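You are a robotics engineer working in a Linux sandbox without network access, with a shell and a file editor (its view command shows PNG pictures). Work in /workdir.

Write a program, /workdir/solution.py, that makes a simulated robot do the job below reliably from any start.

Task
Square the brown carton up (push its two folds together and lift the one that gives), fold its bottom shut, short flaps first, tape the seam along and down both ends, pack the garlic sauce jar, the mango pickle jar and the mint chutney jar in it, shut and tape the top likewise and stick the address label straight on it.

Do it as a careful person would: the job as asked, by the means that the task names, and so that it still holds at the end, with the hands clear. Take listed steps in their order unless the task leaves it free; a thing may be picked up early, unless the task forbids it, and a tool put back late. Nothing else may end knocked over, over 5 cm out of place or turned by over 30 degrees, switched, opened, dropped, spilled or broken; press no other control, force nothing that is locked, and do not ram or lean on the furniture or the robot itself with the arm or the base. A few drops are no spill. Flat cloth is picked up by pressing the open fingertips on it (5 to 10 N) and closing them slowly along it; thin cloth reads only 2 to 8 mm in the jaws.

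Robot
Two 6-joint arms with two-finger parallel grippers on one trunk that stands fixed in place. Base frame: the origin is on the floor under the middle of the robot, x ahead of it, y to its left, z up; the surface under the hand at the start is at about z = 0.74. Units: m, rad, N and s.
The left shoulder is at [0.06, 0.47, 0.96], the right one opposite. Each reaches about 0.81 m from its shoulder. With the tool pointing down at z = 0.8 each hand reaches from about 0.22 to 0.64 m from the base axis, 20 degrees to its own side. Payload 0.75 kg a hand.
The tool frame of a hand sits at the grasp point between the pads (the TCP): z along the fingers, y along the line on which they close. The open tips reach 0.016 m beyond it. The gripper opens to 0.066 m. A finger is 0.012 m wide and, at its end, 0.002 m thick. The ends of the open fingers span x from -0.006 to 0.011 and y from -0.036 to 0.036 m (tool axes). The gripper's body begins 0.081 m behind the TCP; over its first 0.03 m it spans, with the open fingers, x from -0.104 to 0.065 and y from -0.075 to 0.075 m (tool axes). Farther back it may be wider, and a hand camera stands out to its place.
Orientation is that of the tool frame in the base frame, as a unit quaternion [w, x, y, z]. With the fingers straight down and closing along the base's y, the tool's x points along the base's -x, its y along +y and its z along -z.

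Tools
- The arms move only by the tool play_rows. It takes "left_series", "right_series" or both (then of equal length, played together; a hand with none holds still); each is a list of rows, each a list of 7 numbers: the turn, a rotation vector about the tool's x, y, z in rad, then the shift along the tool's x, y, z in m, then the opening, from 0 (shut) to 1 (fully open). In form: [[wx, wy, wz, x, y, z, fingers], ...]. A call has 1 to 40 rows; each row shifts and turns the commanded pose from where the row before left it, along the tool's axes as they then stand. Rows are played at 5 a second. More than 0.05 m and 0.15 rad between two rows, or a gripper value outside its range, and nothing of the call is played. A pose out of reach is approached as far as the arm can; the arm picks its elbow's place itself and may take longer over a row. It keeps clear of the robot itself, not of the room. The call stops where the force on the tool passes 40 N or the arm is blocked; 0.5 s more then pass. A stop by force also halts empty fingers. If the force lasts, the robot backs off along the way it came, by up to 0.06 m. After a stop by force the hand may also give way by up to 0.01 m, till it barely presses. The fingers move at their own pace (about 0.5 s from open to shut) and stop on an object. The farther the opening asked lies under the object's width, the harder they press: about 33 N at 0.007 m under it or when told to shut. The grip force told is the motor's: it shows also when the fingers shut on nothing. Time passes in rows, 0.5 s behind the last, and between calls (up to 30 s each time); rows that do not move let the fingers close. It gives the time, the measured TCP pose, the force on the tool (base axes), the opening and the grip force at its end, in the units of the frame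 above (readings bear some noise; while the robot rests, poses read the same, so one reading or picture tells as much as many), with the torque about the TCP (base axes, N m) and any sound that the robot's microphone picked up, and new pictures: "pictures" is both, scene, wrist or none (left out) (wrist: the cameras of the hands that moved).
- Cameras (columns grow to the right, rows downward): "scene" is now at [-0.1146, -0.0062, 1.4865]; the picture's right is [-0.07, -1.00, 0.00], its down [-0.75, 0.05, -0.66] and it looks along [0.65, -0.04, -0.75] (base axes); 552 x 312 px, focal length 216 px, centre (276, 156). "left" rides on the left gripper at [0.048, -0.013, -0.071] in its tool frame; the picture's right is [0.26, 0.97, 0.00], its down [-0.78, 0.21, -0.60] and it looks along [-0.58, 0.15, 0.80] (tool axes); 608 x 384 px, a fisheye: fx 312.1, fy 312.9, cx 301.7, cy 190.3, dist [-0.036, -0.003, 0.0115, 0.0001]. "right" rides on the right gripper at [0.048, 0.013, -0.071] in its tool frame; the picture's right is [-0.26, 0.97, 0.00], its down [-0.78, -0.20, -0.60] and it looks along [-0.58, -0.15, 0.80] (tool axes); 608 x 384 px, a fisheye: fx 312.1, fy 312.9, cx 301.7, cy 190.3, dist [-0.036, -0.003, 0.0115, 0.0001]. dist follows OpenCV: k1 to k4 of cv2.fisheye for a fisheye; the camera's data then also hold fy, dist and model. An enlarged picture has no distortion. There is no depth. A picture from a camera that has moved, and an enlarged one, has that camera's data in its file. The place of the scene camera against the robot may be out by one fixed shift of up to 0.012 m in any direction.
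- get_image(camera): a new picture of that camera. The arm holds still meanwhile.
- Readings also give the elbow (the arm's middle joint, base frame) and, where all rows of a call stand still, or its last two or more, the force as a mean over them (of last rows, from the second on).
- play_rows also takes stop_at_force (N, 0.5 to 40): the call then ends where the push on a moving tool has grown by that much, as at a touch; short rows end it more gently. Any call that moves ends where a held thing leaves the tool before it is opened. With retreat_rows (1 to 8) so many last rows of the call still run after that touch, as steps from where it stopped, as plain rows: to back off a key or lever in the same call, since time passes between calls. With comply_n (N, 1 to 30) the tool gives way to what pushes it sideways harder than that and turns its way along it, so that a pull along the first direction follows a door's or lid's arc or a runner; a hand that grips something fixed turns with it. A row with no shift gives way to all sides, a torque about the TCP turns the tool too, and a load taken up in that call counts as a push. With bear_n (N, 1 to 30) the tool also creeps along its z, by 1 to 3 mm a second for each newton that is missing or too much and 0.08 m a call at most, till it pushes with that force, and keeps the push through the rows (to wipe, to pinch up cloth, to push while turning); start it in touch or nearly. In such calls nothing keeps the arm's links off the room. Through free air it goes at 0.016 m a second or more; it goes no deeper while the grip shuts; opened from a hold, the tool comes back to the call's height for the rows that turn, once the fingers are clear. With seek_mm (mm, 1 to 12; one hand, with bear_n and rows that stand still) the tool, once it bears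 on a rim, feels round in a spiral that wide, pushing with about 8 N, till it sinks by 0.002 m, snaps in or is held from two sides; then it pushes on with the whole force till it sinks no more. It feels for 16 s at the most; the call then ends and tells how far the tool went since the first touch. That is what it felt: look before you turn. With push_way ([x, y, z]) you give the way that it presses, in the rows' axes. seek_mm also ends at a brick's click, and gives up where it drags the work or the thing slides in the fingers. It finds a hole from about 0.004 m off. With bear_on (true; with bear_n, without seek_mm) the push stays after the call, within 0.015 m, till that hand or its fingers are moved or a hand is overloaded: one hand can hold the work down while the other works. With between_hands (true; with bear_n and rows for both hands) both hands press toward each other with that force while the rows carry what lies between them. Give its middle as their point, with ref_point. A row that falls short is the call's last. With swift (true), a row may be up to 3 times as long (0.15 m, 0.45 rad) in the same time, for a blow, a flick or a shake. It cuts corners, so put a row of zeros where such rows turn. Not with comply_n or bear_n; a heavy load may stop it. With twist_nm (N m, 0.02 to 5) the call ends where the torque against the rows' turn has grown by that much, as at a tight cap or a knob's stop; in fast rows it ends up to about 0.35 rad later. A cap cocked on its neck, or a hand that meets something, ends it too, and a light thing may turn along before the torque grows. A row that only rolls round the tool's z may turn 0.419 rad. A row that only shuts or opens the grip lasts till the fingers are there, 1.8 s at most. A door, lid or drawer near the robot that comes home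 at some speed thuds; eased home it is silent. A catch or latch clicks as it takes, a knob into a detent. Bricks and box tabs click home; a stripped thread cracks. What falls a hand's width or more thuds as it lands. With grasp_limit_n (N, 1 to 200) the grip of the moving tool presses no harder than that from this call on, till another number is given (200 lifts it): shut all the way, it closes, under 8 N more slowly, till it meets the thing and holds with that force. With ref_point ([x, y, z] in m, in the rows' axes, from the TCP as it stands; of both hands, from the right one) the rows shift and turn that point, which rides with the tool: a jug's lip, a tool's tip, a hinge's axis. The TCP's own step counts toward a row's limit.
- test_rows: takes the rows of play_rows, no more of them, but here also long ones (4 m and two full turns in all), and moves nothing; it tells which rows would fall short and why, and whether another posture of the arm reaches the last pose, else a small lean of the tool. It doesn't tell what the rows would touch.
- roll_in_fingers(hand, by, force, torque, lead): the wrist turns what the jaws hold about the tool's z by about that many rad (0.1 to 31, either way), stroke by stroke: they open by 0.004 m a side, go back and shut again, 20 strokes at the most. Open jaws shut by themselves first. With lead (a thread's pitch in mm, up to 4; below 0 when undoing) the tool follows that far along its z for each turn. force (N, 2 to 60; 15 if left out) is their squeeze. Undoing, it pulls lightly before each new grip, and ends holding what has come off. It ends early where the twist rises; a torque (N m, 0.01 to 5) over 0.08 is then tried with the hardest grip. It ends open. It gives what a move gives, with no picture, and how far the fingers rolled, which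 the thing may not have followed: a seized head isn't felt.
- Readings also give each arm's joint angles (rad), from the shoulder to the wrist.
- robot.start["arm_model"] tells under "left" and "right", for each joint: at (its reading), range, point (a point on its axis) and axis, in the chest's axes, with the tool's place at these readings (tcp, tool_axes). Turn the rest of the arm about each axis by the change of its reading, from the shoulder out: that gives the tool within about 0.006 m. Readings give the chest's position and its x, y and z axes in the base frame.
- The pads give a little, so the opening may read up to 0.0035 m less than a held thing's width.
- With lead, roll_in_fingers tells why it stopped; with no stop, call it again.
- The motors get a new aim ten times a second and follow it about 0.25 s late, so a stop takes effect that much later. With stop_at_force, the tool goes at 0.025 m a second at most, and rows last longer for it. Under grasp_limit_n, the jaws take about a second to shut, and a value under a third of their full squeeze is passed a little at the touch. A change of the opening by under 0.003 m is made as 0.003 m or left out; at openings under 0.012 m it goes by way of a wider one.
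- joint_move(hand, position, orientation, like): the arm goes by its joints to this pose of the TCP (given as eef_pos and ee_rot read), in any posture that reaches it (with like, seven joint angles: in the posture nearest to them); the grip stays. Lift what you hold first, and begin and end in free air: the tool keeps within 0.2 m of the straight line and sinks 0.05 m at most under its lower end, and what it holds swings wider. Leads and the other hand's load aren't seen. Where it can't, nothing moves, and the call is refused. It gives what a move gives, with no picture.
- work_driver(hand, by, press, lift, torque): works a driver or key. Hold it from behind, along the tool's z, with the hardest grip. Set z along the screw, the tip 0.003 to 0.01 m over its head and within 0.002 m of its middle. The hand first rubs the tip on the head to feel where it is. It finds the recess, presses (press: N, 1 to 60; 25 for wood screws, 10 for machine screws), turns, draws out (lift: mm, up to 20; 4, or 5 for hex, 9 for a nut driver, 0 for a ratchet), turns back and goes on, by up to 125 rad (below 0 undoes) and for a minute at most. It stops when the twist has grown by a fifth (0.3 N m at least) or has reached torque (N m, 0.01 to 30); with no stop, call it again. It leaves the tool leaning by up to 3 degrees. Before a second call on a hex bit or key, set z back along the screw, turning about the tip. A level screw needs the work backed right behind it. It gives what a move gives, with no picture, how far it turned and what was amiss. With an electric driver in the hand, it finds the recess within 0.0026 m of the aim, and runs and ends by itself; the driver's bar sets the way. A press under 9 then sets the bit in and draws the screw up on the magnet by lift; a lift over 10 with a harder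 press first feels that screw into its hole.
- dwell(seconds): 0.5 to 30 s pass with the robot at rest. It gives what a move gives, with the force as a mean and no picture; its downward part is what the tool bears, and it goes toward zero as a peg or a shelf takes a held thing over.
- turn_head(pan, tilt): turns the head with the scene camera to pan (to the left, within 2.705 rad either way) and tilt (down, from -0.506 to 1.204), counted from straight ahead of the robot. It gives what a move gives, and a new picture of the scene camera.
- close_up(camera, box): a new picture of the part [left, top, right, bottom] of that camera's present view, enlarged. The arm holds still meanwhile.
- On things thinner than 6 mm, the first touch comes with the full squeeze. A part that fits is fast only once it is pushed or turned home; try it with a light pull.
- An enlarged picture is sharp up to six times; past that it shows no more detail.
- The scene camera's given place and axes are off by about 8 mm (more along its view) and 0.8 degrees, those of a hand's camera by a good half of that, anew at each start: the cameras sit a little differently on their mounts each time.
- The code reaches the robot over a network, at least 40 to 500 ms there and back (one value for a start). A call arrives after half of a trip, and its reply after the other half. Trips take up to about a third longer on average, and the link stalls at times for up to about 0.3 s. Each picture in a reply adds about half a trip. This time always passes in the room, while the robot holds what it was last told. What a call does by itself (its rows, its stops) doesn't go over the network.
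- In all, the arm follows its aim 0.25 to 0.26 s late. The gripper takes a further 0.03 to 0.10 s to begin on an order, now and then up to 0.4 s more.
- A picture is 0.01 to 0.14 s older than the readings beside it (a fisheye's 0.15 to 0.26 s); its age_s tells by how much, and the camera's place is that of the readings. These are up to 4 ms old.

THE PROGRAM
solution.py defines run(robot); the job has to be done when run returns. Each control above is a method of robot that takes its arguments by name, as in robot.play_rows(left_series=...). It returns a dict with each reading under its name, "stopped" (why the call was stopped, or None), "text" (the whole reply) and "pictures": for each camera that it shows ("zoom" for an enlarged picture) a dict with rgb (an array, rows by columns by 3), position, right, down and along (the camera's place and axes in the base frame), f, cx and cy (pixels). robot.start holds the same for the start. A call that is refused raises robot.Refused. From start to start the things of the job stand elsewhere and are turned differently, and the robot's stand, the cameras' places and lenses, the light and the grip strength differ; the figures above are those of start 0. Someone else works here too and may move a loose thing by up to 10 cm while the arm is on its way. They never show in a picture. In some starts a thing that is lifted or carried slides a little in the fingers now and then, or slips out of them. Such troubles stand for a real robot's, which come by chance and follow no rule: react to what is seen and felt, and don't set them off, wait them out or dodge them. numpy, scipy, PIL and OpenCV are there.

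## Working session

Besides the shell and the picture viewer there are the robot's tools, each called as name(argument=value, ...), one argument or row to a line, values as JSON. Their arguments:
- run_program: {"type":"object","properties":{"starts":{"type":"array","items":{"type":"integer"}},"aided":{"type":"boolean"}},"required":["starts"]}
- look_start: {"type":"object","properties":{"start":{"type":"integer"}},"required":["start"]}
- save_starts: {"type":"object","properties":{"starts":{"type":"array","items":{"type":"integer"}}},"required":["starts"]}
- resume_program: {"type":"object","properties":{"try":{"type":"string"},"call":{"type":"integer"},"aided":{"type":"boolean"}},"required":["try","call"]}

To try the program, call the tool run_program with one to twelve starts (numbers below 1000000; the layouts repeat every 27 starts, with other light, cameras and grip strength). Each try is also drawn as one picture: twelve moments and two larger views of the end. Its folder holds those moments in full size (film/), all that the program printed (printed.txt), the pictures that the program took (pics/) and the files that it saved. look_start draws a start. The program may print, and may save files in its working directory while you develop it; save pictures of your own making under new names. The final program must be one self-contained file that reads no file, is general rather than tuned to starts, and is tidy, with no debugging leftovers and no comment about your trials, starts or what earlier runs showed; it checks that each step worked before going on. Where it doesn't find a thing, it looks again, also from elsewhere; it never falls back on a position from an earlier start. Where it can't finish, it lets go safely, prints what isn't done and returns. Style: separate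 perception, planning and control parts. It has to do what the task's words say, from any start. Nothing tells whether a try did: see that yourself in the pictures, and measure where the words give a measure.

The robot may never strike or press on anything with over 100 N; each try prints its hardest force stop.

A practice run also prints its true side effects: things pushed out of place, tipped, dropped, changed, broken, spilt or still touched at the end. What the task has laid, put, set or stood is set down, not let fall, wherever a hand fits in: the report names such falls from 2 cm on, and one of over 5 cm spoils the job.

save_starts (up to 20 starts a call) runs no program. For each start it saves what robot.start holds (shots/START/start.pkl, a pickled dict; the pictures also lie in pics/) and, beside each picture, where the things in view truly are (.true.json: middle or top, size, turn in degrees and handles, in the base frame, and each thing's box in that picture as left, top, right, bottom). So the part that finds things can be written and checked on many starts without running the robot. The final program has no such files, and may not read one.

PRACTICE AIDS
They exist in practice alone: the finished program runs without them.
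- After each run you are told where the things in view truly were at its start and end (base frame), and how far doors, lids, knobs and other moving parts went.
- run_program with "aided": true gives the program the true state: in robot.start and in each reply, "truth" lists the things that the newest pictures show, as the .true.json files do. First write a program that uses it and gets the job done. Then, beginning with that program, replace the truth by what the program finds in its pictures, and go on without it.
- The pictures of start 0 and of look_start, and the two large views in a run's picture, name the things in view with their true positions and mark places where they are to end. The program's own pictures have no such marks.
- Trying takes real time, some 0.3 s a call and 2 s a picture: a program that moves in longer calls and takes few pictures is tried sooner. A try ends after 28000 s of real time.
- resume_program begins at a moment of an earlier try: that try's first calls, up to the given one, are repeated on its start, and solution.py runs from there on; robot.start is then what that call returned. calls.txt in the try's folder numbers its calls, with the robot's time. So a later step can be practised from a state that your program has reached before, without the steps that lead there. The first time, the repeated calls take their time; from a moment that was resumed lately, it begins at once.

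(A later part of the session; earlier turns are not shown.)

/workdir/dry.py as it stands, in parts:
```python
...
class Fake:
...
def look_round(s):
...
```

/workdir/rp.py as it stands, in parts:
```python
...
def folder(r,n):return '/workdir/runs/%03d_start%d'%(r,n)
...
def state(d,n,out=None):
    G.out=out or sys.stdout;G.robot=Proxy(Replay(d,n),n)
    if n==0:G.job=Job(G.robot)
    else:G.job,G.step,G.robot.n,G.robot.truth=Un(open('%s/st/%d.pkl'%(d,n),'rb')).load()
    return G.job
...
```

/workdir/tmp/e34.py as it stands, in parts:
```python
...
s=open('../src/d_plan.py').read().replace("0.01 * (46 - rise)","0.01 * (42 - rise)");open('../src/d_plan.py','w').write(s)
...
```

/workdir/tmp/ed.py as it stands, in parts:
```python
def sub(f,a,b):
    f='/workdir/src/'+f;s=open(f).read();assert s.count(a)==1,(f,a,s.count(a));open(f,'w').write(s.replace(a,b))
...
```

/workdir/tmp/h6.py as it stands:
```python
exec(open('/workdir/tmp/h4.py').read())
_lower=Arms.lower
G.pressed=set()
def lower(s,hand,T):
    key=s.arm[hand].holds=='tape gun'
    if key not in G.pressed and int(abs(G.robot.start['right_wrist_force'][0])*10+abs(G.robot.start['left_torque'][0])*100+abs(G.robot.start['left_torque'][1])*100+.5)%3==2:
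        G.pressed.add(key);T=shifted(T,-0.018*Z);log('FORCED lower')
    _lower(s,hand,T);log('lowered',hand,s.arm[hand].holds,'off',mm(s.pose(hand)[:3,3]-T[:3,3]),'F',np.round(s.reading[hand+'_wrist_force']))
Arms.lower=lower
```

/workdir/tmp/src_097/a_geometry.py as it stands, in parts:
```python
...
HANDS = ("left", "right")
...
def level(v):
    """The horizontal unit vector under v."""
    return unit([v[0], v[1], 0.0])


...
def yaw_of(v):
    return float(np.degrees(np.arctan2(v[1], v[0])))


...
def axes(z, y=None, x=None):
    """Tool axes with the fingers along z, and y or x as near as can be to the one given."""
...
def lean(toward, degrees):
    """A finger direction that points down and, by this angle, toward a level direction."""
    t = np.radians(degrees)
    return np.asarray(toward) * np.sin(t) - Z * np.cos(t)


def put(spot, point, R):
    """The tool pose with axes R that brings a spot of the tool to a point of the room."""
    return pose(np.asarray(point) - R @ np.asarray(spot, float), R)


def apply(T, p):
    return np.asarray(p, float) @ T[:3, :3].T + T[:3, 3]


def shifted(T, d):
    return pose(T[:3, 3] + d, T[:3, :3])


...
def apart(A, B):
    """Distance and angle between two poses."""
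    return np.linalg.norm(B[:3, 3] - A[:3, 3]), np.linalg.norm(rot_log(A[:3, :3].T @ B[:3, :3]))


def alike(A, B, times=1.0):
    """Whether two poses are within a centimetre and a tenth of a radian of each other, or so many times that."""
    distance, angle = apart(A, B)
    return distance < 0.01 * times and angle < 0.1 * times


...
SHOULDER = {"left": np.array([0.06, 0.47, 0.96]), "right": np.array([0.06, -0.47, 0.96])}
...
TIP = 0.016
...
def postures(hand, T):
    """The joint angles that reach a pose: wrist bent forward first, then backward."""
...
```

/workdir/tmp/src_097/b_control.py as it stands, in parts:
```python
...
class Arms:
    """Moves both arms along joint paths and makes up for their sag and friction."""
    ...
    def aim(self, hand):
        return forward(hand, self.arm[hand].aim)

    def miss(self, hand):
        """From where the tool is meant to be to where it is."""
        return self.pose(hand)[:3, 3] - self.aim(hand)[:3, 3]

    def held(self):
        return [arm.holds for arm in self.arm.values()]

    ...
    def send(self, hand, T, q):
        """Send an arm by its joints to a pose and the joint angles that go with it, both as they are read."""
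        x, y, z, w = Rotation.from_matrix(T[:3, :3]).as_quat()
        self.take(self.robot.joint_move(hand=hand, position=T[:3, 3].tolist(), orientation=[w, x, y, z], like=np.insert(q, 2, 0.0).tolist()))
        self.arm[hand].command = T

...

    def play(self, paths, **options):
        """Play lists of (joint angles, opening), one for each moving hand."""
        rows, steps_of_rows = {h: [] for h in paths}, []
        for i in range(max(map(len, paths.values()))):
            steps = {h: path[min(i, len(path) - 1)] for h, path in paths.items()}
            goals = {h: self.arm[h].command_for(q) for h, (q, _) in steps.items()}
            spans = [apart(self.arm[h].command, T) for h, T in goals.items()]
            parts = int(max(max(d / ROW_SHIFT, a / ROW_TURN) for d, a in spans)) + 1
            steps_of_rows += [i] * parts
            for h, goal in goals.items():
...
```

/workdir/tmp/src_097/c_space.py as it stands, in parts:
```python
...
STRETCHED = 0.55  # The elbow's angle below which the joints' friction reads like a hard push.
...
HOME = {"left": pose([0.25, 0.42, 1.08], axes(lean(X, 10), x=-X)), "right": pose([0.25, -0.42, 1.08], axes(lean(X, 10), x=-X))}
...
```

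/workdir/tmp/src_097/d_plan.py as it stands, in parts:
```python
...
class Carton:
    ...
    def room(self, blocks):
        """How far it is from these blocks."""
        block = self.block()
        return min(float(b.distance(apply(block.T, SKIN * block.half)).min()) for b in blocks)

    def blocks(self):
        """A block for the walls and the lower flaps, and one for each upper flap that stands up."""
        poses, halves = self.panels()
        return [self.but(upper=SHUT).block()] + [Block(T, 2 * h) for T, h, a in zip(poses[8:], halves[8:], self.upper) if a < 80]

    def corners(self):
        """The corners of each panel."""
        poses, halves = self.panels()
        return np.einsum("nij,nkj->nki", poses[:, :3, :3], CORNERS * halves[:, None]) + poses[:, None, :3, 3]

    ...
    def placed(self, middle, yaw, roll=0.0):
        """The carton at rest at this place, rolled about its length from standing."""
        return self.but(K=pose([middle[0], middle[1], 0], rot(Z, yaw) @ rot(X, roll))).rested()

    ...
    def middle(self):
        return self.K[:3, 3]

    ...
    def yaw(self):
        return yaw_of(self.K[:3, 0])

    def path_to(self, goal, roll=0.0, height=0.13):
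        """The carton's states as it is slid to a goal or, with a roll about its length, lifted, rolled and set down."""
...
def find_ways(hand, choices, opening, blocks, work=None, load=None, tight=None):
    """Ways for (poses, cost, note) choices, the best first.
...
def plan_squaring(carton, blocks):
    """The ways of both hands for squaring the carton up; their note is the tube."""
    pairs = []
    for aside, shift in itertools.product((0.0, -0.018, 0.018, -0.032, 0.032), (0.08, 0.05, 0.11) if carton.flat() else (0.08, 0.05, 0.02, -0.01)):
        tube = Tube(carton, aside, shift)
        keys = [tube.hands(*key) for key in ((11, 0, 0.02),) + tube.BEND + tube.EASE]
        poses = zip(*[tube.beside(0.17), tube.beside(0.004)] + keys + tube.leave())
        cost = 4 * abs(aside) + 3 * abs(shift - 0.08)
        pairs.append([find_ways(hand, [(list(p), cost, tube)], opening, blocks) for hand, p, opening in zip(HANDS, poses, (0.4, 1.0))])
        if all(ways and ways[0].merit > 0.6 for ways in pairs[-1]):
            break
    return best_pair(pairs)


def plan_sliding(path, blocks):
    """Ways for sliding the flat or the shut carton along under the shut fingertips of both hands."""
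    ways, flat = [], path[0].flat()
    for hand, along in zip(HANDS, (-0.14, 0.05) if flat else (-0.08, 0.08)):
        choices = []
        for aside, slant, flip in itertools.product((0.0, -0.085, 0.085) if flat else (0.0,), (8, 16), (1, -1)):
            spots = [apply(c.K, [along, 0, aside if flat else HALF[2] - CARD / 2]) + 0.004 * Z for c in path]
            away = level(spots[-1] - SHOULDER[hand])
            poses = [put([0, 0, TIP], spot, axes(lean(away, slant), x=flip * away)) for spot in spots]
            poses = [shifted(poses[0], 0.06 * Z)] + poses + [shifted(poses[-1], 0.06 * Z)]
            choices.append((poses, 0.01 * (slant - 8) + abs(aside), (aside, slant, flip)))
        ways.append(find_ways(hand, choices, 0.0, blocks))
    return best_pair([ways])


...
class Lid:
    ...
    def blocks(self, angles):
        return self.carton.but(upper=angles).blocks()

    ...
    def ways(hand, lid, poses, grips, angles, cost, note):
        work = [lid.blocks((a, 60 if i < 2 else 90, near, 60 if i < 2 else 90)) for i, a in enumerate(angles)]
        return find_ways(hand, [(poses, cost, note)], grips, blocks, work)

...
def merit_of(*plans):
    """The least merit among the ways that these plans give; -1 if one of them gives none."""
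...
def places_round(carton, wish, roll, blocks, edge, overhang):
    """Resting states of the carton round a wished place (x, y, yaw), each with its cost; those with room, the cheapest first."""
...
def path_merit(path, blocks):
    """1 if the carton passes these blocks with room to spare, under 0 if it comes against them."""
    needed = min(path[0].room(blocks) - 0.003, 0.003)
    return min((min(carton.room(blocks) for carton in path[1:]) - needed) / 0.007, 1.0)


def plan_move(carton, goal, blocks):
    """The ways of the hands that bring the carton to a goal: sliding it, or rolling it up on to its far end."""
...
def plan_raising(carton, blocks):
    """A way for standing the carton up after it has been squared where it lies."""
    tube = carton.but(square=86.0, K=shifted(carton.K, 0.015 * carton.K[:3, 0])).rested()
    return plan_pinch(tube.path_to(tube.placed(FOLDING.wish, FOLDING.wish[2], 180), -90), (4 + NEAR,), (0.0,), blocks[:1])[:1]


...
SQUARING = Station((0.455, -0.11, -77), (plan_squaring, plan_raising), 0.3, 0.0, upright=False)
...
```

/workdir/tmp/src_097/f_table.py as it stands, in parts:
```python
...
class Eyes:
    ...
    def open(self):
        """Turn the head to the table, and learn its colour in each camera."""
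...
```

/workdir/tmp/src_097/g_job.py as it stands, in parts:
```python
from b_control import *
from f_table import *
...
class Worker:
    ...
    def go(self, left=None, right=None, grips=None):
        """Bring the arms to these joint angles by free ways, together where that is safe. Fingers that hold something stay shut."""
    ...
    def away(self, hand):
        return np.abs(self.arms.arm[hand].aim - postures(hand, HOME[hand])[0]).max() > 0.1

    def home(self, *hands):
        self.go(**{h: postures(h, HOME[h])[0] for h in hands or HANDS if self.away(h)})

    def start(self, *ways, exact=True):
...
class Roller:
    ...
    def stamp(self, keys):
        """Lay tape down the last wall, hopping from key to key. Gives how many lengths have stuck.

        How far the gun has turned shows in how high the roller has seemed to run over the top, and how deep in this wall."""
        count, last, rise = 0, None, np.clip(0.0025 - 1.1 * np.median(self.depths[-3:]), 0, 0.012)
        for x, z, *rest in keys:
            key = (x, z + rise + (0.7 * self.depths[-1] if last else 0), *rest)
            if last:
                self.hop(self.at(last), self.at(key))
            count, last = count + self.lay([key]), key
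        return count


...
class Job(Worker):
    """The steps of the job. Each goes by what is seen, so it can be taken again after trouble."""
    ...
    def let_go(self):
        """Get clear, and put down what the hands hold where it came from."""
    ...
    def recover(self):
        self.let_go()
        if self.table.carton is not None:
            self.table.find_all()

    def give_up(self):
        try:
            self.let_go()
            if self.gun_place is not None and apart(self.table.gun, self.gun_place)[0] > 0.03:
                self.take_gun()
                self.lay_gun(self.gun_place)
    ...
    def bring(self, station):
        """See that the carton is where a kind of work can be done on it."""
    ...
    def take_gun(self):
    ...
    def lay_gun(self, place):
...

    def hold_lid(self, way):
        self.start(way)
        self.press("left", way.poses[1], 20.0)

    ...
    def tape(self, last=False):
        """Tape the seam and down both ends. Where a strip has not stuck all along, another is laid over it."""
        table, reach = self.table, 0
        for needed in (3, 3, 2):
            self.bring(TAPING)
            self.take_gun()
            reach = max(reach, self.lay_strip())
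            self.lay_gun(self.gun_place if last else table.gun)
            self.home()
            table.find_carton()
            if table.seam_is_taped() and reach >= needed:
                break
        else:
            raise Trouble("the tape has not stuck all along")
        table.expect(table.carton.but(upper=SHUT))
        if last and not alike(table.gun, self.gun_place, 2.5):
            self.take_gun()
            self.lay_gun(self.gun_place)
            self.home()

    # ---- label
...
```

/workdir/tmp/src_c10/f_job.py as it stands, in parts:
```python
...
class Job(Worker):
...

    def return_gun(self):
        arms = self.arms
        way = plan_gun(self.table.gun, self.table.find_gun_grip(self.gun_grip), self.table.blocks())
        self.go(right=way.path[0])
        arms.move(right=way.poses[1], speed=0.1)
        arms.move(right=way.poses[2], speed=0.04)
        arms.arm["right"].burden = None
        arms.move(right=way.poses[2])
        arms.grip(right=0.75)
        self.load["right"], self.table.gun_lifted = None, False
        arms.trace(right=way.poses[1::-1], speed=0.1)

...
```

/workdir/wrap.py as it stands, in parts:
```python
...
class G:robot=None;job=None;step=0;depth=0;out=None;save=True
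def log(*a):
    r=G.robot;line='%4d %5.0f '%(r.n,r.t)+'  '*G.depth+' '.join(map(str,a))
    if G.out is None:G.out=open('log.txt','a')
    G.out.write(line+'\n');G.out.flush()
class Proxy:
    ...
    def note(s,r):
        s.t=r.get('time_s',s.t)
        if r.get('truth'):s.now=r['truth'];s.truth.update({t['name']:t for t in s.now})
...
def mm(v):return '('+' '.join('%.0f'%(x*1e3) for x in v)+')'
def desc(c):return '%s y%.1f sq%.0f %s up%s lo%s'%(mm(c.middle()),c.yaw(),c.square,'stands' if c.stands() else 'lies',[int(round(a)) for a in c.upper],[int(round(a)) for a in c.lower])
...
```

```bash
cd /workdir && cat > tmp/q4.py <<'E'
import sys;sys.path.insert(0,"/workdir")
from rp import *
d=folder(int(sys.argv[1]),int(sys.argv[2]))
job=state(d,int(sys.argv[3]),open('/dev/null','w'));t=job.table;B=t.blocks();print('edge',t.edge,'board',t.board[:3,3],yaw_of(t.board[:3,0]),'leaflet',t.leaflet[:3,3],'label',t.label[:3,3],'gun',t.gun[:3,3])
c=t.carton;print(desc(c))
print('room',[round(c.room([b]),3) for b in B])
k=0
for cost,g in places_round(c,SQUARING.wish,-90,B,t.edge,0.0)[:int(sys.argv[4])]:
    try:
        l,r=plan_squaring(g,B);s='%.2f %.2f ease %.2f q2 %.2f shift %.2f'%(l.merit,r.merit,min(map(ease,l.path))/.25,min(q[2] for q in l.path),l.note.shift)
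        if min(l.merit,r.merit)<0.1:continue
    except Trouble:continue
    print('%.2f'%cost,mm(g.middle()),round(g.yaw()),'over %.0f'%(1000*(t.edge-g.corners()[...,0].min())),s,'raise %.2f'%merit_of(lambda:plan_raising(g,B)),'path %.2f'%path_merit(c.path_to(g),B),'move %.2f'%merit_of(lambda:plan_move(c,g,B)))
E
ls runs/095_start342/st | sort -n | head -6| tr '\n' ' '; grep -A22 "== squaring" runs/095_start342/log.txt | cut -c1-150; python3 tmp/q4.py 97 1109 81 130
```

```text
2.pkl 16.pkl 80.pkl 99.pkl 107.pkl 129.pkl   80   139 == squaring the carton up
  80   139 > bring SQUARING
  80   139   place [(410 -185 746) y-84.0 sq2 lies up[0, 0, 0, 0] lo[0, 0, 0, 0] 0.02999] [6s]
  80   139   > move_gun_aside
  80   139     > take_gun
  80   139       > start r:-4:0.59
  83   155       find_gun right (462 -465 769) y-5.2 moved 2.0 | TRUE (457 -466 769) y-6.0 tilt0 
  86   157       find_gun right (461 -466 769) y-5.1 moved 1.0 | TRUE (457 -466 769) y-6.0 tilt0 
  88   160       grasp right tape gun gap 0.0218 miss (2 1 -2) 
  89   161     > lay_gun (420 -535 769)
  97   179       find_gun right (428 -532 769) y11.5 moved 8.7 | TRUE (422 -533 769) y11.0 tilt0 
  99   186     find_carton (440 -198 746) y-109.2 sq2 lies up[0, 0, 0, 0] lo[0, 0, 0, 0] | TRUE (437 -196 746) y-108.7 z[ 0.95 -0.32 -0.  ] sq2  
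  99   186   place [(440 -215 746) y-77.0 sq2 lies up[0, 0, 0, 0] lo[0, 0, 0, 0] 0.2536] [6s]
  99   186   > carry (440 -215 746) y-77.0 sq2 lies up[0, 0, 0, 0] lo[0, 0, 0, 0]
  99   186     > start l:(-0.085,16,-1):0.63 r:(0.0,8,-1):1.00
 107   208     find_carton (442 -212 746) y-82.3 sq2 lies up[0, 0, 0, 0] lo[0, 0, 0, 0] | TRUE (438 -210 746) y-81.5 z[ 0.99  0.15 -0.01] sq2  
 107   208 > start l::0.10 r::0.25
 119   224 touch_folds slack (-2 0 1) right z 12.0 miss 2.5 
 122   227 lift_fold None below 0.0020 
 122   227 > withdraw left right
 129   236 find_carton (446 -222 746) y-82.3 sq2 lies up[0, 0, 0, 0] lo[0, 0, 0, 0] | TRUE (442 -220 746) y-81.7 z[ 0.99  0.14 -0.01] sq2  
 129   236 > bring SQUARING
 129   236   place [(440 -215 746) y-77.0 sq2 lies up[0, 0, 0, 0] lo[0, 0, 0, 0] 0.2536] [7s]
edge 0.30000000000000016 board [0.4288 0.1986 0.74  ] 79.93538860719408 leaflet [ 0.7505 -0.1236  0.74  ] label [0.6127 0.1157 0.815 ] gun [ 0.518  -0.5109  0.769 ]
(499 -191 746) y-84.5 sq2 lies up[0, 0, 0, 0] lo[0, 0, 0, 0]
room [0.455, 0.274, 0.144, 0.118, 0.195, 0.272, 0.094, 0.109, 0.048, 0.079, 0.154, 0.151]
0.12 (485 -140 746) -70 over -12 0.18 0.87 ease 0.67 q2 1.20 shift 0.08 raise 0.86 path 1.00 move 0.58
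0.12 (470 -170 746) -77 over -13 0.15 0.74 ease 0.66 q2 1.01 shift 0.11 raise 0.74 path 1.00 move 0.57
0.14 (485 -155 746) -70 over -12 0.31 0.87 ease 0.64 q2 1.12 shift 0.08 raise 0.86 path 1.00 move 0.57
0.15 (470 -185 746) -77 over -13 0.25 0.62 ease 0.86 q2 0.95 shift 0.08 raise 0.74 path 1.00 move 0.57
0.16 (470 -170 746) -84 over -32 0.16 0.78 ease 0.23 q2 0.63 shift 0.08 raise 0.31 path 1.00 move 0.58
0.16 (470 -155 746) -84 over -32 0.16 0.87 ease 0.29 q2 0.65 shift 0.08 raise 0.31 path 1.00 move 0.58
0.16 (455 -155 746) -91 over -31 0.14 0.93 ease 0.21 q2 0.63 shift 0.08 raise 0.27 path 1.00 move 0.58
0.16 (485 -185 746) -77 over -28 0.10 0.52 ease 0.45 q2 0.71 shift 0.08 raise 0.86 path 1.00 move 0.58
0.16 (500 -155 746) -70 over -27 0.15 0.87 ease 0.71 q2 1.05 shift 0.08 raise 0.86 path 1.00 move 0.58
0.16 (440 -155 746) -91 over -16 0.12 0.93 ease 0.55 q2 0.77 shift 0.08 raise 0.10 path 1.00 move 0.58
0.17 (485 -170 746) -70 over -12 0.31 0.73 ease 0.69 q2 1.00 shift 0.08 raise 0.86 path 1.00 move 0.57
0.17 (470 -155 746) -91 over -46 0.31 1.00 ease 0.31 q2 0.66 shift 0.08 raise 0.31 path 1.00 move 0.58
0.17 (485 -170 746) -84 over -47 0.20 0.84 ease 0.26 q2 0.64 shift 0.08 raise 0.48 path 1.00 move 0.58
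0.18 (485 -155 746) -91 over -61 0.32 0.93 ease 0.40 q2 0.69 shift 0.08 raise 0.31 path 1.00 move 0.58
0.18 (470 -200 746) -77 over -13 0.31 0.35 ease 0.71 q2 0.84 shift 0.08 raise 0.74 path 1.00 move 0.57
0.19 (455 -185 746) -84 over -17 0.19 0.78 ease 0.48 q2 0.91 shift 0.11 raise 0.31 path 1.00 move 0.57
0.19 (500 -170 746) -84 over -62 0.10 0.76 ease 0.29 q2 0.65 shift 0.08 raise 0.73 path 1.00 move 0.58
0.19 (500 -170 746) -70 over -27 0.27 0.60 ease 0.69 q2 0.95 shift 0.08 raise 0.86 path 1.00 move 0.58
0.19 (440 -185 746) -84 over -2 0.22 0.78 ease 0.62 q2 0.99 shift 0.11 raise 0.31 path 1.00 move 0.57
0.19 (470 -185 746) -84 over -32 0.12 0.75 ease 0.24 q2 0.64 shift 0.08 raise 0.31 path 1.00 move 0.58
0.19 (485 -200 746) -77 over -28 0.28 0.11 ease 0.54 q2 0.74 shift 0.08 raise 0.86 path 1.00 move 0.49
0.19 (455 -170 746) -91 over -31 0.27 1.00 ease 0.32 q2 0.67 shift 0.08 raise 0.27 path 1.00 move 0.58
0.19 (500 -170 746) -77 over -43 0.10 0.77 ease 0.48 q2 0.72 shift 0.08 raise 0.86 path 1.00 move 0.58
0.19 (440 -170 746) -91 over -16 0.16 0.93 ease 0.23 q2 0.63 shift 0.08 raise 0.10 path 1.00 move 0.58
0.19 (470 -170 746) -91 over -46 0.15 0.93 ease 0.41 q2 0.70 shift 0.08 raise 0.31 path 1.00 move 0.58
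0.20 (485 -185 746) -70 over -12 0.37 0.48 ease 0.68 q2 0.89 shift 0.08 raise 0.86 path 1.00 move 0.57
0.20 (425 -170 746) -91 over -1 0.12 0.87 ease 0.25 q2 0.64 shift 0.08 raise -0.01 path 1.00 move 0.57
0.20 (485 -170 746) -91 over -61 0.11 0.87 ease 0.39 q2 0.69 shift 0.08 raise 0.31 path 1.00 move 0.58
0.20 (500 -155 746) -91 over -76 0.25 0.87 ease 0.38 q2 0.69 shift 0.08 raise 0.31 path 1.00 move 0.57
0.21 (500 -185 746) -70 over -27 0.29 0.46 ease 0.66 q2 0.80 shift 0.08 raise 0.86 path 1.00 move 0.48
0.22 (455 -200 746) -84 over -17 0.15 0.71 ease 0.19 q2 0.62 shift 0.08 raise 0.31 path 1.00 move 0.57
0.22 (485 -140 746) -91 over -61 0.13 1.00 ease 0.27 q2 0.65 shift 0.08 raise 0.31 path 1.00 move 0.57
0.22 (440 -200 746) -84 over -2 0.26 0.87 ease 0.81 q2 0.92 shift 0.08 raise 0.31 path 1.00 move 0.57
0.22 (500 -155 746) -84 over -62 0.25 1.00 ease 0.25 q2 0.64 shift 0.08 raise 0.67 path 1.00 move 0.58
0.22 (440 -185 746) -91 over -16 0.15 1.00 ease 0.30 q2 0.66 shift 0.08 raise 0.10 path 1.00 move 0.58
0.22 (485 -200 746) -70 over -12 0.44 0.24 ease 0.44 q2 0.71 shift 0.08 raise 0.86 path 1.00 move 0.35
0.23 (515 -185 746) -70 over -42 0.29 0.24 ease 0.55 q2 0.75 shift 0.08 raise 0.86 path 1.00 move 0.30
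0.23 (455 -170 746) -99 over -9 0.21 0.87 ease 0.34 q2 0.67 shift 0.08 raise 0.13 path 1.00 move 0.58
0.23 (425 -185 746) -91 over -1 0.14 0.84 ease 0.43 q2 0.89 shift 0.11 raise -0.01 path 1.00 move 0.57
0.25 (455 -215 746) -84 over -17 0.28 0.87 ease 0.40 q2 0.69 shift 0.08 raise 0.31 path 1.00 move 0.57
0.25 (515 -155 746) -84 over -77 0.21 0.93 ease 0.28 q2 0.65 shift 0.08 raise 0.71 path 1.00 move 0.57
```

```bash
cd /workdir && python3 tmp/q4.py 95 342 99 200 & cd /workdir && cat > tmp/q6.py <<'E'
import sys;sys.path.insert(0,"/workdir")
from rp import *
d=folder(97,1109)
job=state(d,168,open('/dev/null','w'));t=job.table;B=t.blocks();c=t.carton
g=c.placed((0.485,-0.155),-70,-90);path=c.path_to(g)
for hand,along in (('left',-0.14),('right',0.05)):
  for aside,slant in itertools.product((0,-0.085,0.085),(8,16,26,36)):
    spots=[apply(k.K,[along,0,aside])+0.004*Z for k in path];away=level(spots[-1]-SHOULDER[hand]);out=[]
    for flip in (1,-1):
        poses=[put([0,0,TIP],s,axes(lean(away,slant),x=flip*away)) for s in spots];poses=[shifted(poses[0],0.06*Z)]+poses+[shifted(poses[-1],0.06*Z)]
        out+=['%.2f q2 %.2f'%(w.merit,min(q[2] for q in w.path)) for w in find_ways(hand,[(poses,0,0)],0.0,B)]
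    print(hand,aside,slant,out)
E
python3 tmp/q6.py; wait
```

```text
left 0 8 []
left 0 16 []
left 0 26 []
left 0 36 []
left -0.085 8 []
left -0.085 16 []
left -0.085 26 ['0.74 q2 0.92']
left -0.085 36 ['0.54 q2 1.18']
left 0.085 8 []
left 0.085 16 []
left 0.085 26 []
left 0.085 36 []
right 0 8 ['1.00 q2 1.45']
right 0 16 ['1.00 q2 1.61']
right 0 26 ['0.43 q2 1.79']
right 0 36 ['0.08 q2 1.93']
right -0.085 8 ['1.00 q2 1.86']
right -0.085 16 ['0.73 q2 1.99']
right -0.085 26 []
right -0.085 36 ['0.09 q2 2.27']
right 0.085 8 ['0.78 q2 0.85']
right 0.085 16 ['1.00 q2 1.11']
right 0.085 26 ['0.95 q2 1.35']
right 0.085 36 ['0.33 q2 1.54']
edge 0.27000000000000013 board [0.4035 0.0987 0.74  ] -176.23293413476918 leaflet [ 0.6801 -0.1679  0.74  ] label [0.6002 0.1897 0.815 ] gun [ 0.4277 -0.5317  0.769 ]
(440 -198 746) y-109.2 sq2 lies up[0, 0, 0, 0] lo[0, 0, 0, 0]
room [0.448, 0.247, 0.168, 0.1, 0.07, 0.081, 0.035, 0.055, 0.174, 0.063, 0.161, 0.13]
0.18 (455 -200 746) -77 over -28 0.10 0.84 ease 0.65 q2 0.80 shift 0.08 raise 0.41 path 1.00 move 0.75
0.18 (440 -200 746) -77 over -13 0.28 0.40 ease 0.48 q2 0.90 shift 0.11 raise 0.31 path 1.00 move 0.83
0.18 (470 -200 746) -77 over -43 0.10 1.00 ease 0.39 q2 0.69 shift 0.08 raise 0.74 path 1.00 move 0.63
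0.19 (455 -185 746) -70 over -12 0.22 0.91 ease 0.56 q2 0.95 shift 0.11 raise 0.86 path 1.00 move 0.83
0.19 (470 -185 746) -84 over -62 0.14 0.88 ease 0.24 q2 0.64 shift 0.08 raise 0.31 path 1.00 move 0.83
0.19 (470 -185 746) -70 over -27 0.28 0.84 ease 0.50 q2 0.91 shift 0.11 raise 0.86 path 1.00 move 0.74
0.20 (485 -185 746) -70 over -42 0.21 0.78 ease 0.42 q2 0.86 shift 0.11 raise 0.86 path 1.00 move 0.62
0.21 (455 -215 746) -77 over -28 0.16 0.41 ease 0.29 q2 0.65 shift 0.08 raise 0.41 path 1.00 move 0.50
0.21 (440 -215 746) -77 over -13 0.25 0.27 ease 0.60 q2 0.76 shift 0.08 raise 0.31 path 1.00 move 0.63
0.21 (470 -215 746) -77 over -43 0.14 0.19 ease 0.22 q2 0.63 shift 0.08 raise 0.74 path 1.00 move 0.36
0.22 (455 -200 746) -84 over -47 0.10 0.57 ease 0.19 q2 0.62 shift 0.08 raise 0.31 path 1.00 move 0.83
0.22 (455 -200 746) -70 over -12 0.28 0.91 ease 0.37 q2 0.83 shift 0.11 raise 0.86 path 1.00 move 0.62
0.22 (440 -200 746) -84 over -32 0.10 0.51 ease 0.54 q2 0.74 shift 0.08 raise 0.31 path 1.00 move 0.83
0.22 (470 -200 746) -70 over -27 0.24 1.00 ease 0.67 q2 0.81 shift 0.08 raise 0.86 path 1.00 move 0.49
0.22 (440 -185 746) -91 over -46 0.14 0.81 ease 0.30 q2 0.66 shift 0.08 raise 0.10 path 1.00 move 0.83
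0.22 (425 -200 746) -84 over -17 0.21 0.47 ease 0.57 q2 0.96 shift 0.11 raise 0.21 path 1.00 move 0.83
0.22 (485 -200 746) -70 over -42 0.25 0.93 ease 0.61 q2 0.77 shift 0.08 raise 0.86 path 1.00 move 0.35
0.24 (410 -200 746) -84 over -2 0.22 0.54 ease 0.59 q2 0.97 shift 0.11 raise 0.03 path 1.00 move 0.83
0.24 (500 -200 746) -70 over -57 0.24 0.87 ease 0.45 q2 0.71 shift 0.08 raise 0.86 path 1.00 move -1.00
0.25 (455 -215 746) -70 over -12 0.35 1.00 ease 0.59 q2 0.77 shift 0.08 raise 0.86 path 1.00 move 0.34
0.25 (470 -215 746) -70 over -27 0.32 1.00 ease 0.32 q2 0.67 shift 0.08 raise 0.86 path 1.00 move -1.00
0.25 (425 -215 746) -84 over -17 0.17 0.16 ease 0.76 q2 0.88 shift 0.08 raise 0.21 path 1.00 move 0.83
0.25 (485 -215 746) -70 over -42 0.18 0.63 ease 0.31 q2 0.66 shift 0.08 raise 0.86 path 1.00 move -1.00
0.26 (425 -200 746) -91 over -31 0.11 0.69 ease 0.25 q2 0.64 shift 0.08 raise -0.01 path 1.00 move 0.83
0.26 (410 -215 746) -84 over -2 0.22 0.28 ease 0.50 q2 0.92 shift 0.11 raise 0.03 path 1.00 move 0.81
0.28 (455 -230 746) -70 over -12 0.17 0.65 ease 0.17 q2 0.61 shift 0.08 raise 0.86 path 1.00 move -1.00
0.30 (470 -200 746) -55 over -2 0.21 0.22 ease 0.34 q2 0.83 shift 0.08 raise 0.89 path 1.00 move -1.00
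0.30 (410 -215 746) -91 over -16 0.11 0.45 ease 0.17 q2 0.61 shift 0.08 raise -1.00 path 1.00 move 0.83
```

```bash
cd /workdir/tmp && cat ed.py && cat > e98.py <<'E'
from ed import *
sub('b_control','''    def play(self, paths, **options):
''','''    def realign(self, hand):
        """Rows add up, and the robot's own aim drifts from their sum. Tell it anew if a hand in free air is off its aim."""
        arm = self.arm[hand]
        if np.linalg.norm(self.miss(hand)) > 0.0045:
            with contextlib.suppress(self.robot.Refused):
                self.send(hand, arm.command, arm.aim - arm.zero)

    def play(self, paths, **options):
''')
sub('g_job','''        self.go(**{h: postures(h, HOME[h])[0] for h in hands or HANDS if self.away(h)})
''','''        goals = {h: postures(h, HOME[h])[0] for h in hands or HANDS if self.away(h)}
        self.go(**goals)
        for hand in () if hands else goals:
            self.arms.realign(hand)
''')
sub('g_job','''        try:
            self.let_go()
            if self.gun_place is not None and apart(self.table.gun, self.gun_place)[0] > 0.03:
                self.take_gun()
                self.lay_gun(self.gun_place)
                self.home()
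        except self.mishaps as trouble:
            print(f"Trouble in letting go: {trouble}")
''','''        for step in (self.let_go, self.return_gun, self.let_go):
            try:
                step()
            except self.mishaps as trouble:
                print(f"Trouble in letting go: {trouble}")
''')
sub('g_job','''        if last and not alike(table.gun, self.gun_place, 2.5):
            self.take_gun()
            self.lay_gun(self.gun_place)
            self.home()
''','''        if last:
            self.return_gun()
''')
sub('g_job','''    def hold_lid(self, way):
''','''    def return_gun(self):
        """Lay the gun where it belongs, if it is not there."""
        if self.gun_place is not None and not any(self.arms.held()) and not alike(self.table.gun, self.gun_place, 2.5):
            self.take_gun()
            self.lay_gun(self.gun_place)
            self.home()

    def hold_lid(self, way):
''')
sub('d_plan','''(0.0,), (8, 16), (1, -1)):''','''(0.0,), (8, 16, 26), (1, -1)):''')
sub('d_plan','''        if all(ways and ways[0].merit > 0.6 for ways in pairs[-1]):
''','''        for way in itertools.chain(*pairs[-1]):  # The squeeze and the friction of a stretched arm add up to a stop by force.
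            way.merit = min(way.merit, (min(q[2] for q in way.path[1:-1]) - STRETCHED) ** 2 * 3)
        if all(ways and ways[0].merit > 0.6 for ways in pairs[-1]):
''')
E
python3 e98.py && cd .. && python3 build.py && grep -n "def alike" -A5 src/a_geometry.py && cat > tmp/sq.py <<'E'
import sys;sys.path.insert(0,'/workdir')
from dry import *
for n in map(int,sys.argv[1:]):
    os.makedirs(f'/workdir/tmp/dry{n}',exist_ok=True);os.chdir(f'/workdir/tmp/dry{n}');G.out=open('log.txt','w');G.n=n;G.step=0;G.order=-1;G.depth=0
    t0=time.time();G.robot=Proxy(Fake(n),0);job=G.job=Job(G.robot);job.look_round();g0=job.table.gun
    try:
        job.bring(SQUARING);c=job.table.carton;l,r=plan_squaring(c,job.table.blocks())
        print(n,mm(c.middle()),round(c.yaw()),'%.2f %.2f q2 %.2f %.2f'%(l.merit,r.merit,min(q[2] for q in l.path),min(q[2] for q in r.path)),'shift',l.note.shift,'gun' if g0 is not job.table.gun else '','%.0fs'%(time.time()-t0),flush=True)
    except Trouble as e:print(n,e)
E
(python3 tmp/sq.py 0 2 4 6 8 10 12 14 16 18 20 22 24 26 > tmp/sq_a.txt 2>&1 & python3 tmp/sq.py 1 3 5 7 9 11 13 15 17 19 21 23 25 > tmp/sq_b.txt 2>&1; wait); sort -n tmp/sq_a.txt tmp/sq_b.txt
```

```text
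def sub(f,a,b):
    f='/workdir/src/'+f;s=open(f).read();assert s.count(a)==1,(f,a,s.count(a));open(f,'w').write(s.replace(a,b))
def cut(f,a,b,new):
    f='/workdir/src/'+f;s=open(f).read();assert s.count(a)==1,(f,a,s.count(a));i=s.index(a);j=s.index(b,i) if b else len(s);open(f,'w').write(s[:i]+new+s[j:])
Traceback (most recent call last):
  File "/workdir/tmp/e98.py", line 2, in <module>
    sub('b_control','''    def play(self, paths, **options):
    ~~~^^^^^^^^^^^^^^^^^^^^^^^^^^^^^^^^^^^^^^^^^^^^^^^^^^^^^
    ''','''    def realign(self, hand):
    ^^^^^^^^^^^^^^^^^^^^^^^^^^^^^^^^^^^
    ...<6 lines>...
        def play(self, paths, **options):
        ^^^^^^^^^^^^^^^^^^^^^^^^^^^^^^^^^
    ''')
    ^^^^
  File "/workdir/tmp/ed.py", line 2, in sub
    f='/workdir/src/'+f;s=open(f).read();assert s.count(a)==1,(f,a,s.count(a));open(f,'w').write(s.replace(a,b))
                          ~~~~^^^
FileNotFoundError: [Errno 2] No such file or directory: '/workdir/src/b_control'
bash: tmp/sq_b.txt: No such file or directory
bash: tmp/sq_a.txt: No such file or directory
sort: cannot read: tmp/sq_a.txt: No such file or directory
```

```bash
cd /workdir/tmp && sed -i "s/sub('b_control'/sub('b_control.py'/; s/sub('g_job'/sub('g_job.py'/; s/sub('d_plan'/sub('d_plan.py'/" e98.py && python3 e98.py; cd /workdir; python3 build.py; grep -n "def alike" -A5 src/a_geometry.py; cat > tmp/sq.py <<'E'
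import sys;sys.path.insert(0,'/workdir')
from dry import *
for n in map(int,sys.argv[1:]):
    os.makedirs(f'/workdir/tmp/dry{n}',exist_ok=True);os.chdir(f'/workdir/tmp/dry{n}');G.out=open('log.txt','w');G.n=n;G.step=0;G.order=-1;G.depth=0
    t0=time.time();G.robot=Proxy(Fake(n),0);job=G.job=Job(G.robot);job.look_round();g0=job.table.gun
    try:
        job.bring(SQUARING);c=job.table.carton;l,r=plan_squaring(c,job.table.blocks())
        print(n,mm(c.middle()),round(c.yaw()),'%.2f %.2f q2 %.2f %.2f'%(l.merit,r.merit,min(q[2] for q in l.path),min(q[2] for q in r.path)),'shift',l.note.shift,'gun' if g0 is not job.table.gun else '','%.0fs'%(time.time()-t0),flush=True)
    except Trouble as e:print(n,e)
E
(python3 tmp/sq.py 0 2 4 6 8 10 12 14 16 18 20 22 24 26 > tmp/sq_a.txt 2>&1 & python3 tmp/sq.py 1 3 5 7 9 11 13 15 17 19 21 23 25 > tmp/sq_b.txt 2>&1; wait); sort -n tmp/sq_a.txt tmp/sq_b.txt
```

```text
2848 lines
120:def alike(A, B, times=1.0):
121-    """Whether two poses are within a centimetre and a tenth of a radian of each other, or so many times that."""
122-    distance, angle = apart(A, B)
123-    return distance < 0.01 * times and angle < 0.1 * times
124-
125-
0 (468 -134 746) -68 0.44 1.00 q2 1.24 0.92 shift 0.08  1s
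1 (500 -140 746) -77 0.35 0.91 q2 0.91 0.97 shift 0.11  4s
2 (470 -185 746) -77 0.31 0.65 q2 0.95 1.40 shift 0.08  4s
3 (455 -110 746) -77 0.31 0.32 q2 1.21 1.05 shift 0.08  2s
4 (440 -155 746) -77 0.22 0.31 q2 1.03 1.17 shift 0.11  4s
5 (485 -155 746) -77 0.22 0.23 q2 0.85 0.99 shift 0.08  9s
6 (416 -173 746) -76 0.44 0.41 q2 1.18 1.50 shift 0.08  1s
7 (470 -80 746) -70 0.35 0.72 q2 1.44 0.84 shift 0.11  4s
8 (485 -65 746) -77 0.37 0.34 q2 1.30 0.83 shift 0.08  3s
9 (455 -110 746) -77 0.35 0.91 q2 1.31 1.25 shift 0.11  2s
10 (440 -125 746) -77 0.37 0.35 q2 1.25 1.25 shift 0.08  2s
11 (455 -110 746) -77 0.44 0.73 q2 1.31 1.26 shift 0.08  2s
12 (470 -140 746) -77 0.31 0.87 q2 0.98 0.98 shift 0.08  2s
13 (455 -110 746) -77 0.44 1.00 q2 1.31 1.26 shift 0.08  1s
14 (481 -175 746) -76 0.33 0.40 q2 0.75 1.00 shift 0.08  0s
15 (455 -110 746) -77 0.44 1.00 q2 1.31 1.26 shift 0.08 gun 6s
16 (455 -110 746) -77 0.44 1.00 q2 1.31 1.26 shift 0.08 gun 12s
17 (455 -140 746) -77 0.30 0.60 q2 1.16 1.27 shift 0.11  2s
18 (440 -215 746) -77 0.23 0.46 q2 0.76 1.40 shift 0.08 gun 16s
19 (470 -80 746) -77 0.42 0.65 q2 1.37 1.12 shift 0.08  2s
20 (440 -125 746) -77 0.37 0.60 q2 1.36 1.45 shift 0.08  2s
21 (455 -140 746) -77 0.35 0.91 q2 1.16 1.27 shift 0.11  3s
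22 (470 -155 746) -77 0.31 0.87 q2 0.88 1.00 shift 0.08  3s
23 (485 -110 746) -84 0.31 0.35 q2 0.86 1.08 shift 0.08  4s
24 (459 -147 746) -69 0.37 0.69 q2 1.17 0.90 shift 0.08  0s
25 (455 -110 746) -77 0.37 0.60 q2 1.37 1.36 shift 0.08  2s
26 (425 -200 746) -70 0.35 0.91 q2 0.98 1.25 shift 0.11 gun 11s
```

```bash
cd /workdir && cat tmp/h4.py && cat >> tmp/h6.py <<'E'
_re=Arms.realign
def realign(s,hand):
    m={h:s.miss(h) for h in HANDS};n=G.robot.n;_re(s,hand)
    if G.robot.n!=n:log('REALIGN',hand,*[h[0]+mm(m[h])+'->'+mm(s.miss(h)) for h in HANDS])
Arms.realign=realign
E
(python3 dry.py 2 > tmp/d2.txt 2>&1 & python3 dry.py 18 > tmp/d18.txt 2>&1; wait); cat tmp/d2.txt tmp/d18.txt; cat cfg.json
```

```text
def line(arms):
    Ti=np.linalg.inv(Lid(G.job.table.carton).T);G.robot.now=arms.reading.get('truth',[]);t=true_carton(G.robot.now)
    return ' '.join('%s%s g%.0f'%(h[0],mm(Ti[:3,:3]@arms.miss(h)),arms.gap(h)*1e3) for h in HANDS)+(' | %s y%.1f z%s sq%.0f %s'%(mm(Ti[:3,:3]@(t[0][:3,3]-G.job.table.carton.middle())),yaw_of(t[0][:3,0]),t[0][:3,2].round(2),t[1],' '.join('%s%d'%kv for kv in sorted(t[2].items()))) if t else '')
def traced(name):
    f=getattr(Job,name)
    def g(s,*a,**k):
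        G.lid=getattr(G,'lid',0)+1
        try:return f(s,*a,**k)
        finally:G.lid-=1
    setattr(Job,name,g)
for n in ('hook_longs','fold_longs'):traced(n)
watch(Arms,'trace',lambda s,r,*a,**k:line(s) if getattr(G,'lid',0) else None)
layout 2
16:42:46 [315] The carton is packed, taped and labelled.
steps 0:5 1:73 2:165 3:312 4:354 5:526 6:613 7:766 8:817 cpu 28 16:43:14
layout 18
16:42:46 [318] The carton is packed, taped and labelled.
steps 0:5 1:112 2:204 3:353 4:395 5:546 6:648 7:801 8:853 cpu 42 16:43:28
{"hook":"/workdir/tmp/h6.py","troubles":8,"limit":2200}
```

```bash
cd /workdir && cp -r src tmp/src_098 && grep -n "^def mm\|^mm" wrap.py && printf "import sys; sys.path.insert(0,'/workdir')\nfrom wrap import run\n" > solution.py; for s in 1109 1106 1136 1125 1108 1112 1146 1121 1128 1156 1130 1138; do echo -n "$s:$((s%27)) "; done
```

```text
60:def mm(v):return '('+' '.join('%.0f'%(x*1e3) for x in v)+')'
1109:2 1106:26 1136:2 1125:18 1108:1 1112:5 1146:12 1121:14 1128:21 1156:22 1130:23 1138:4 
```

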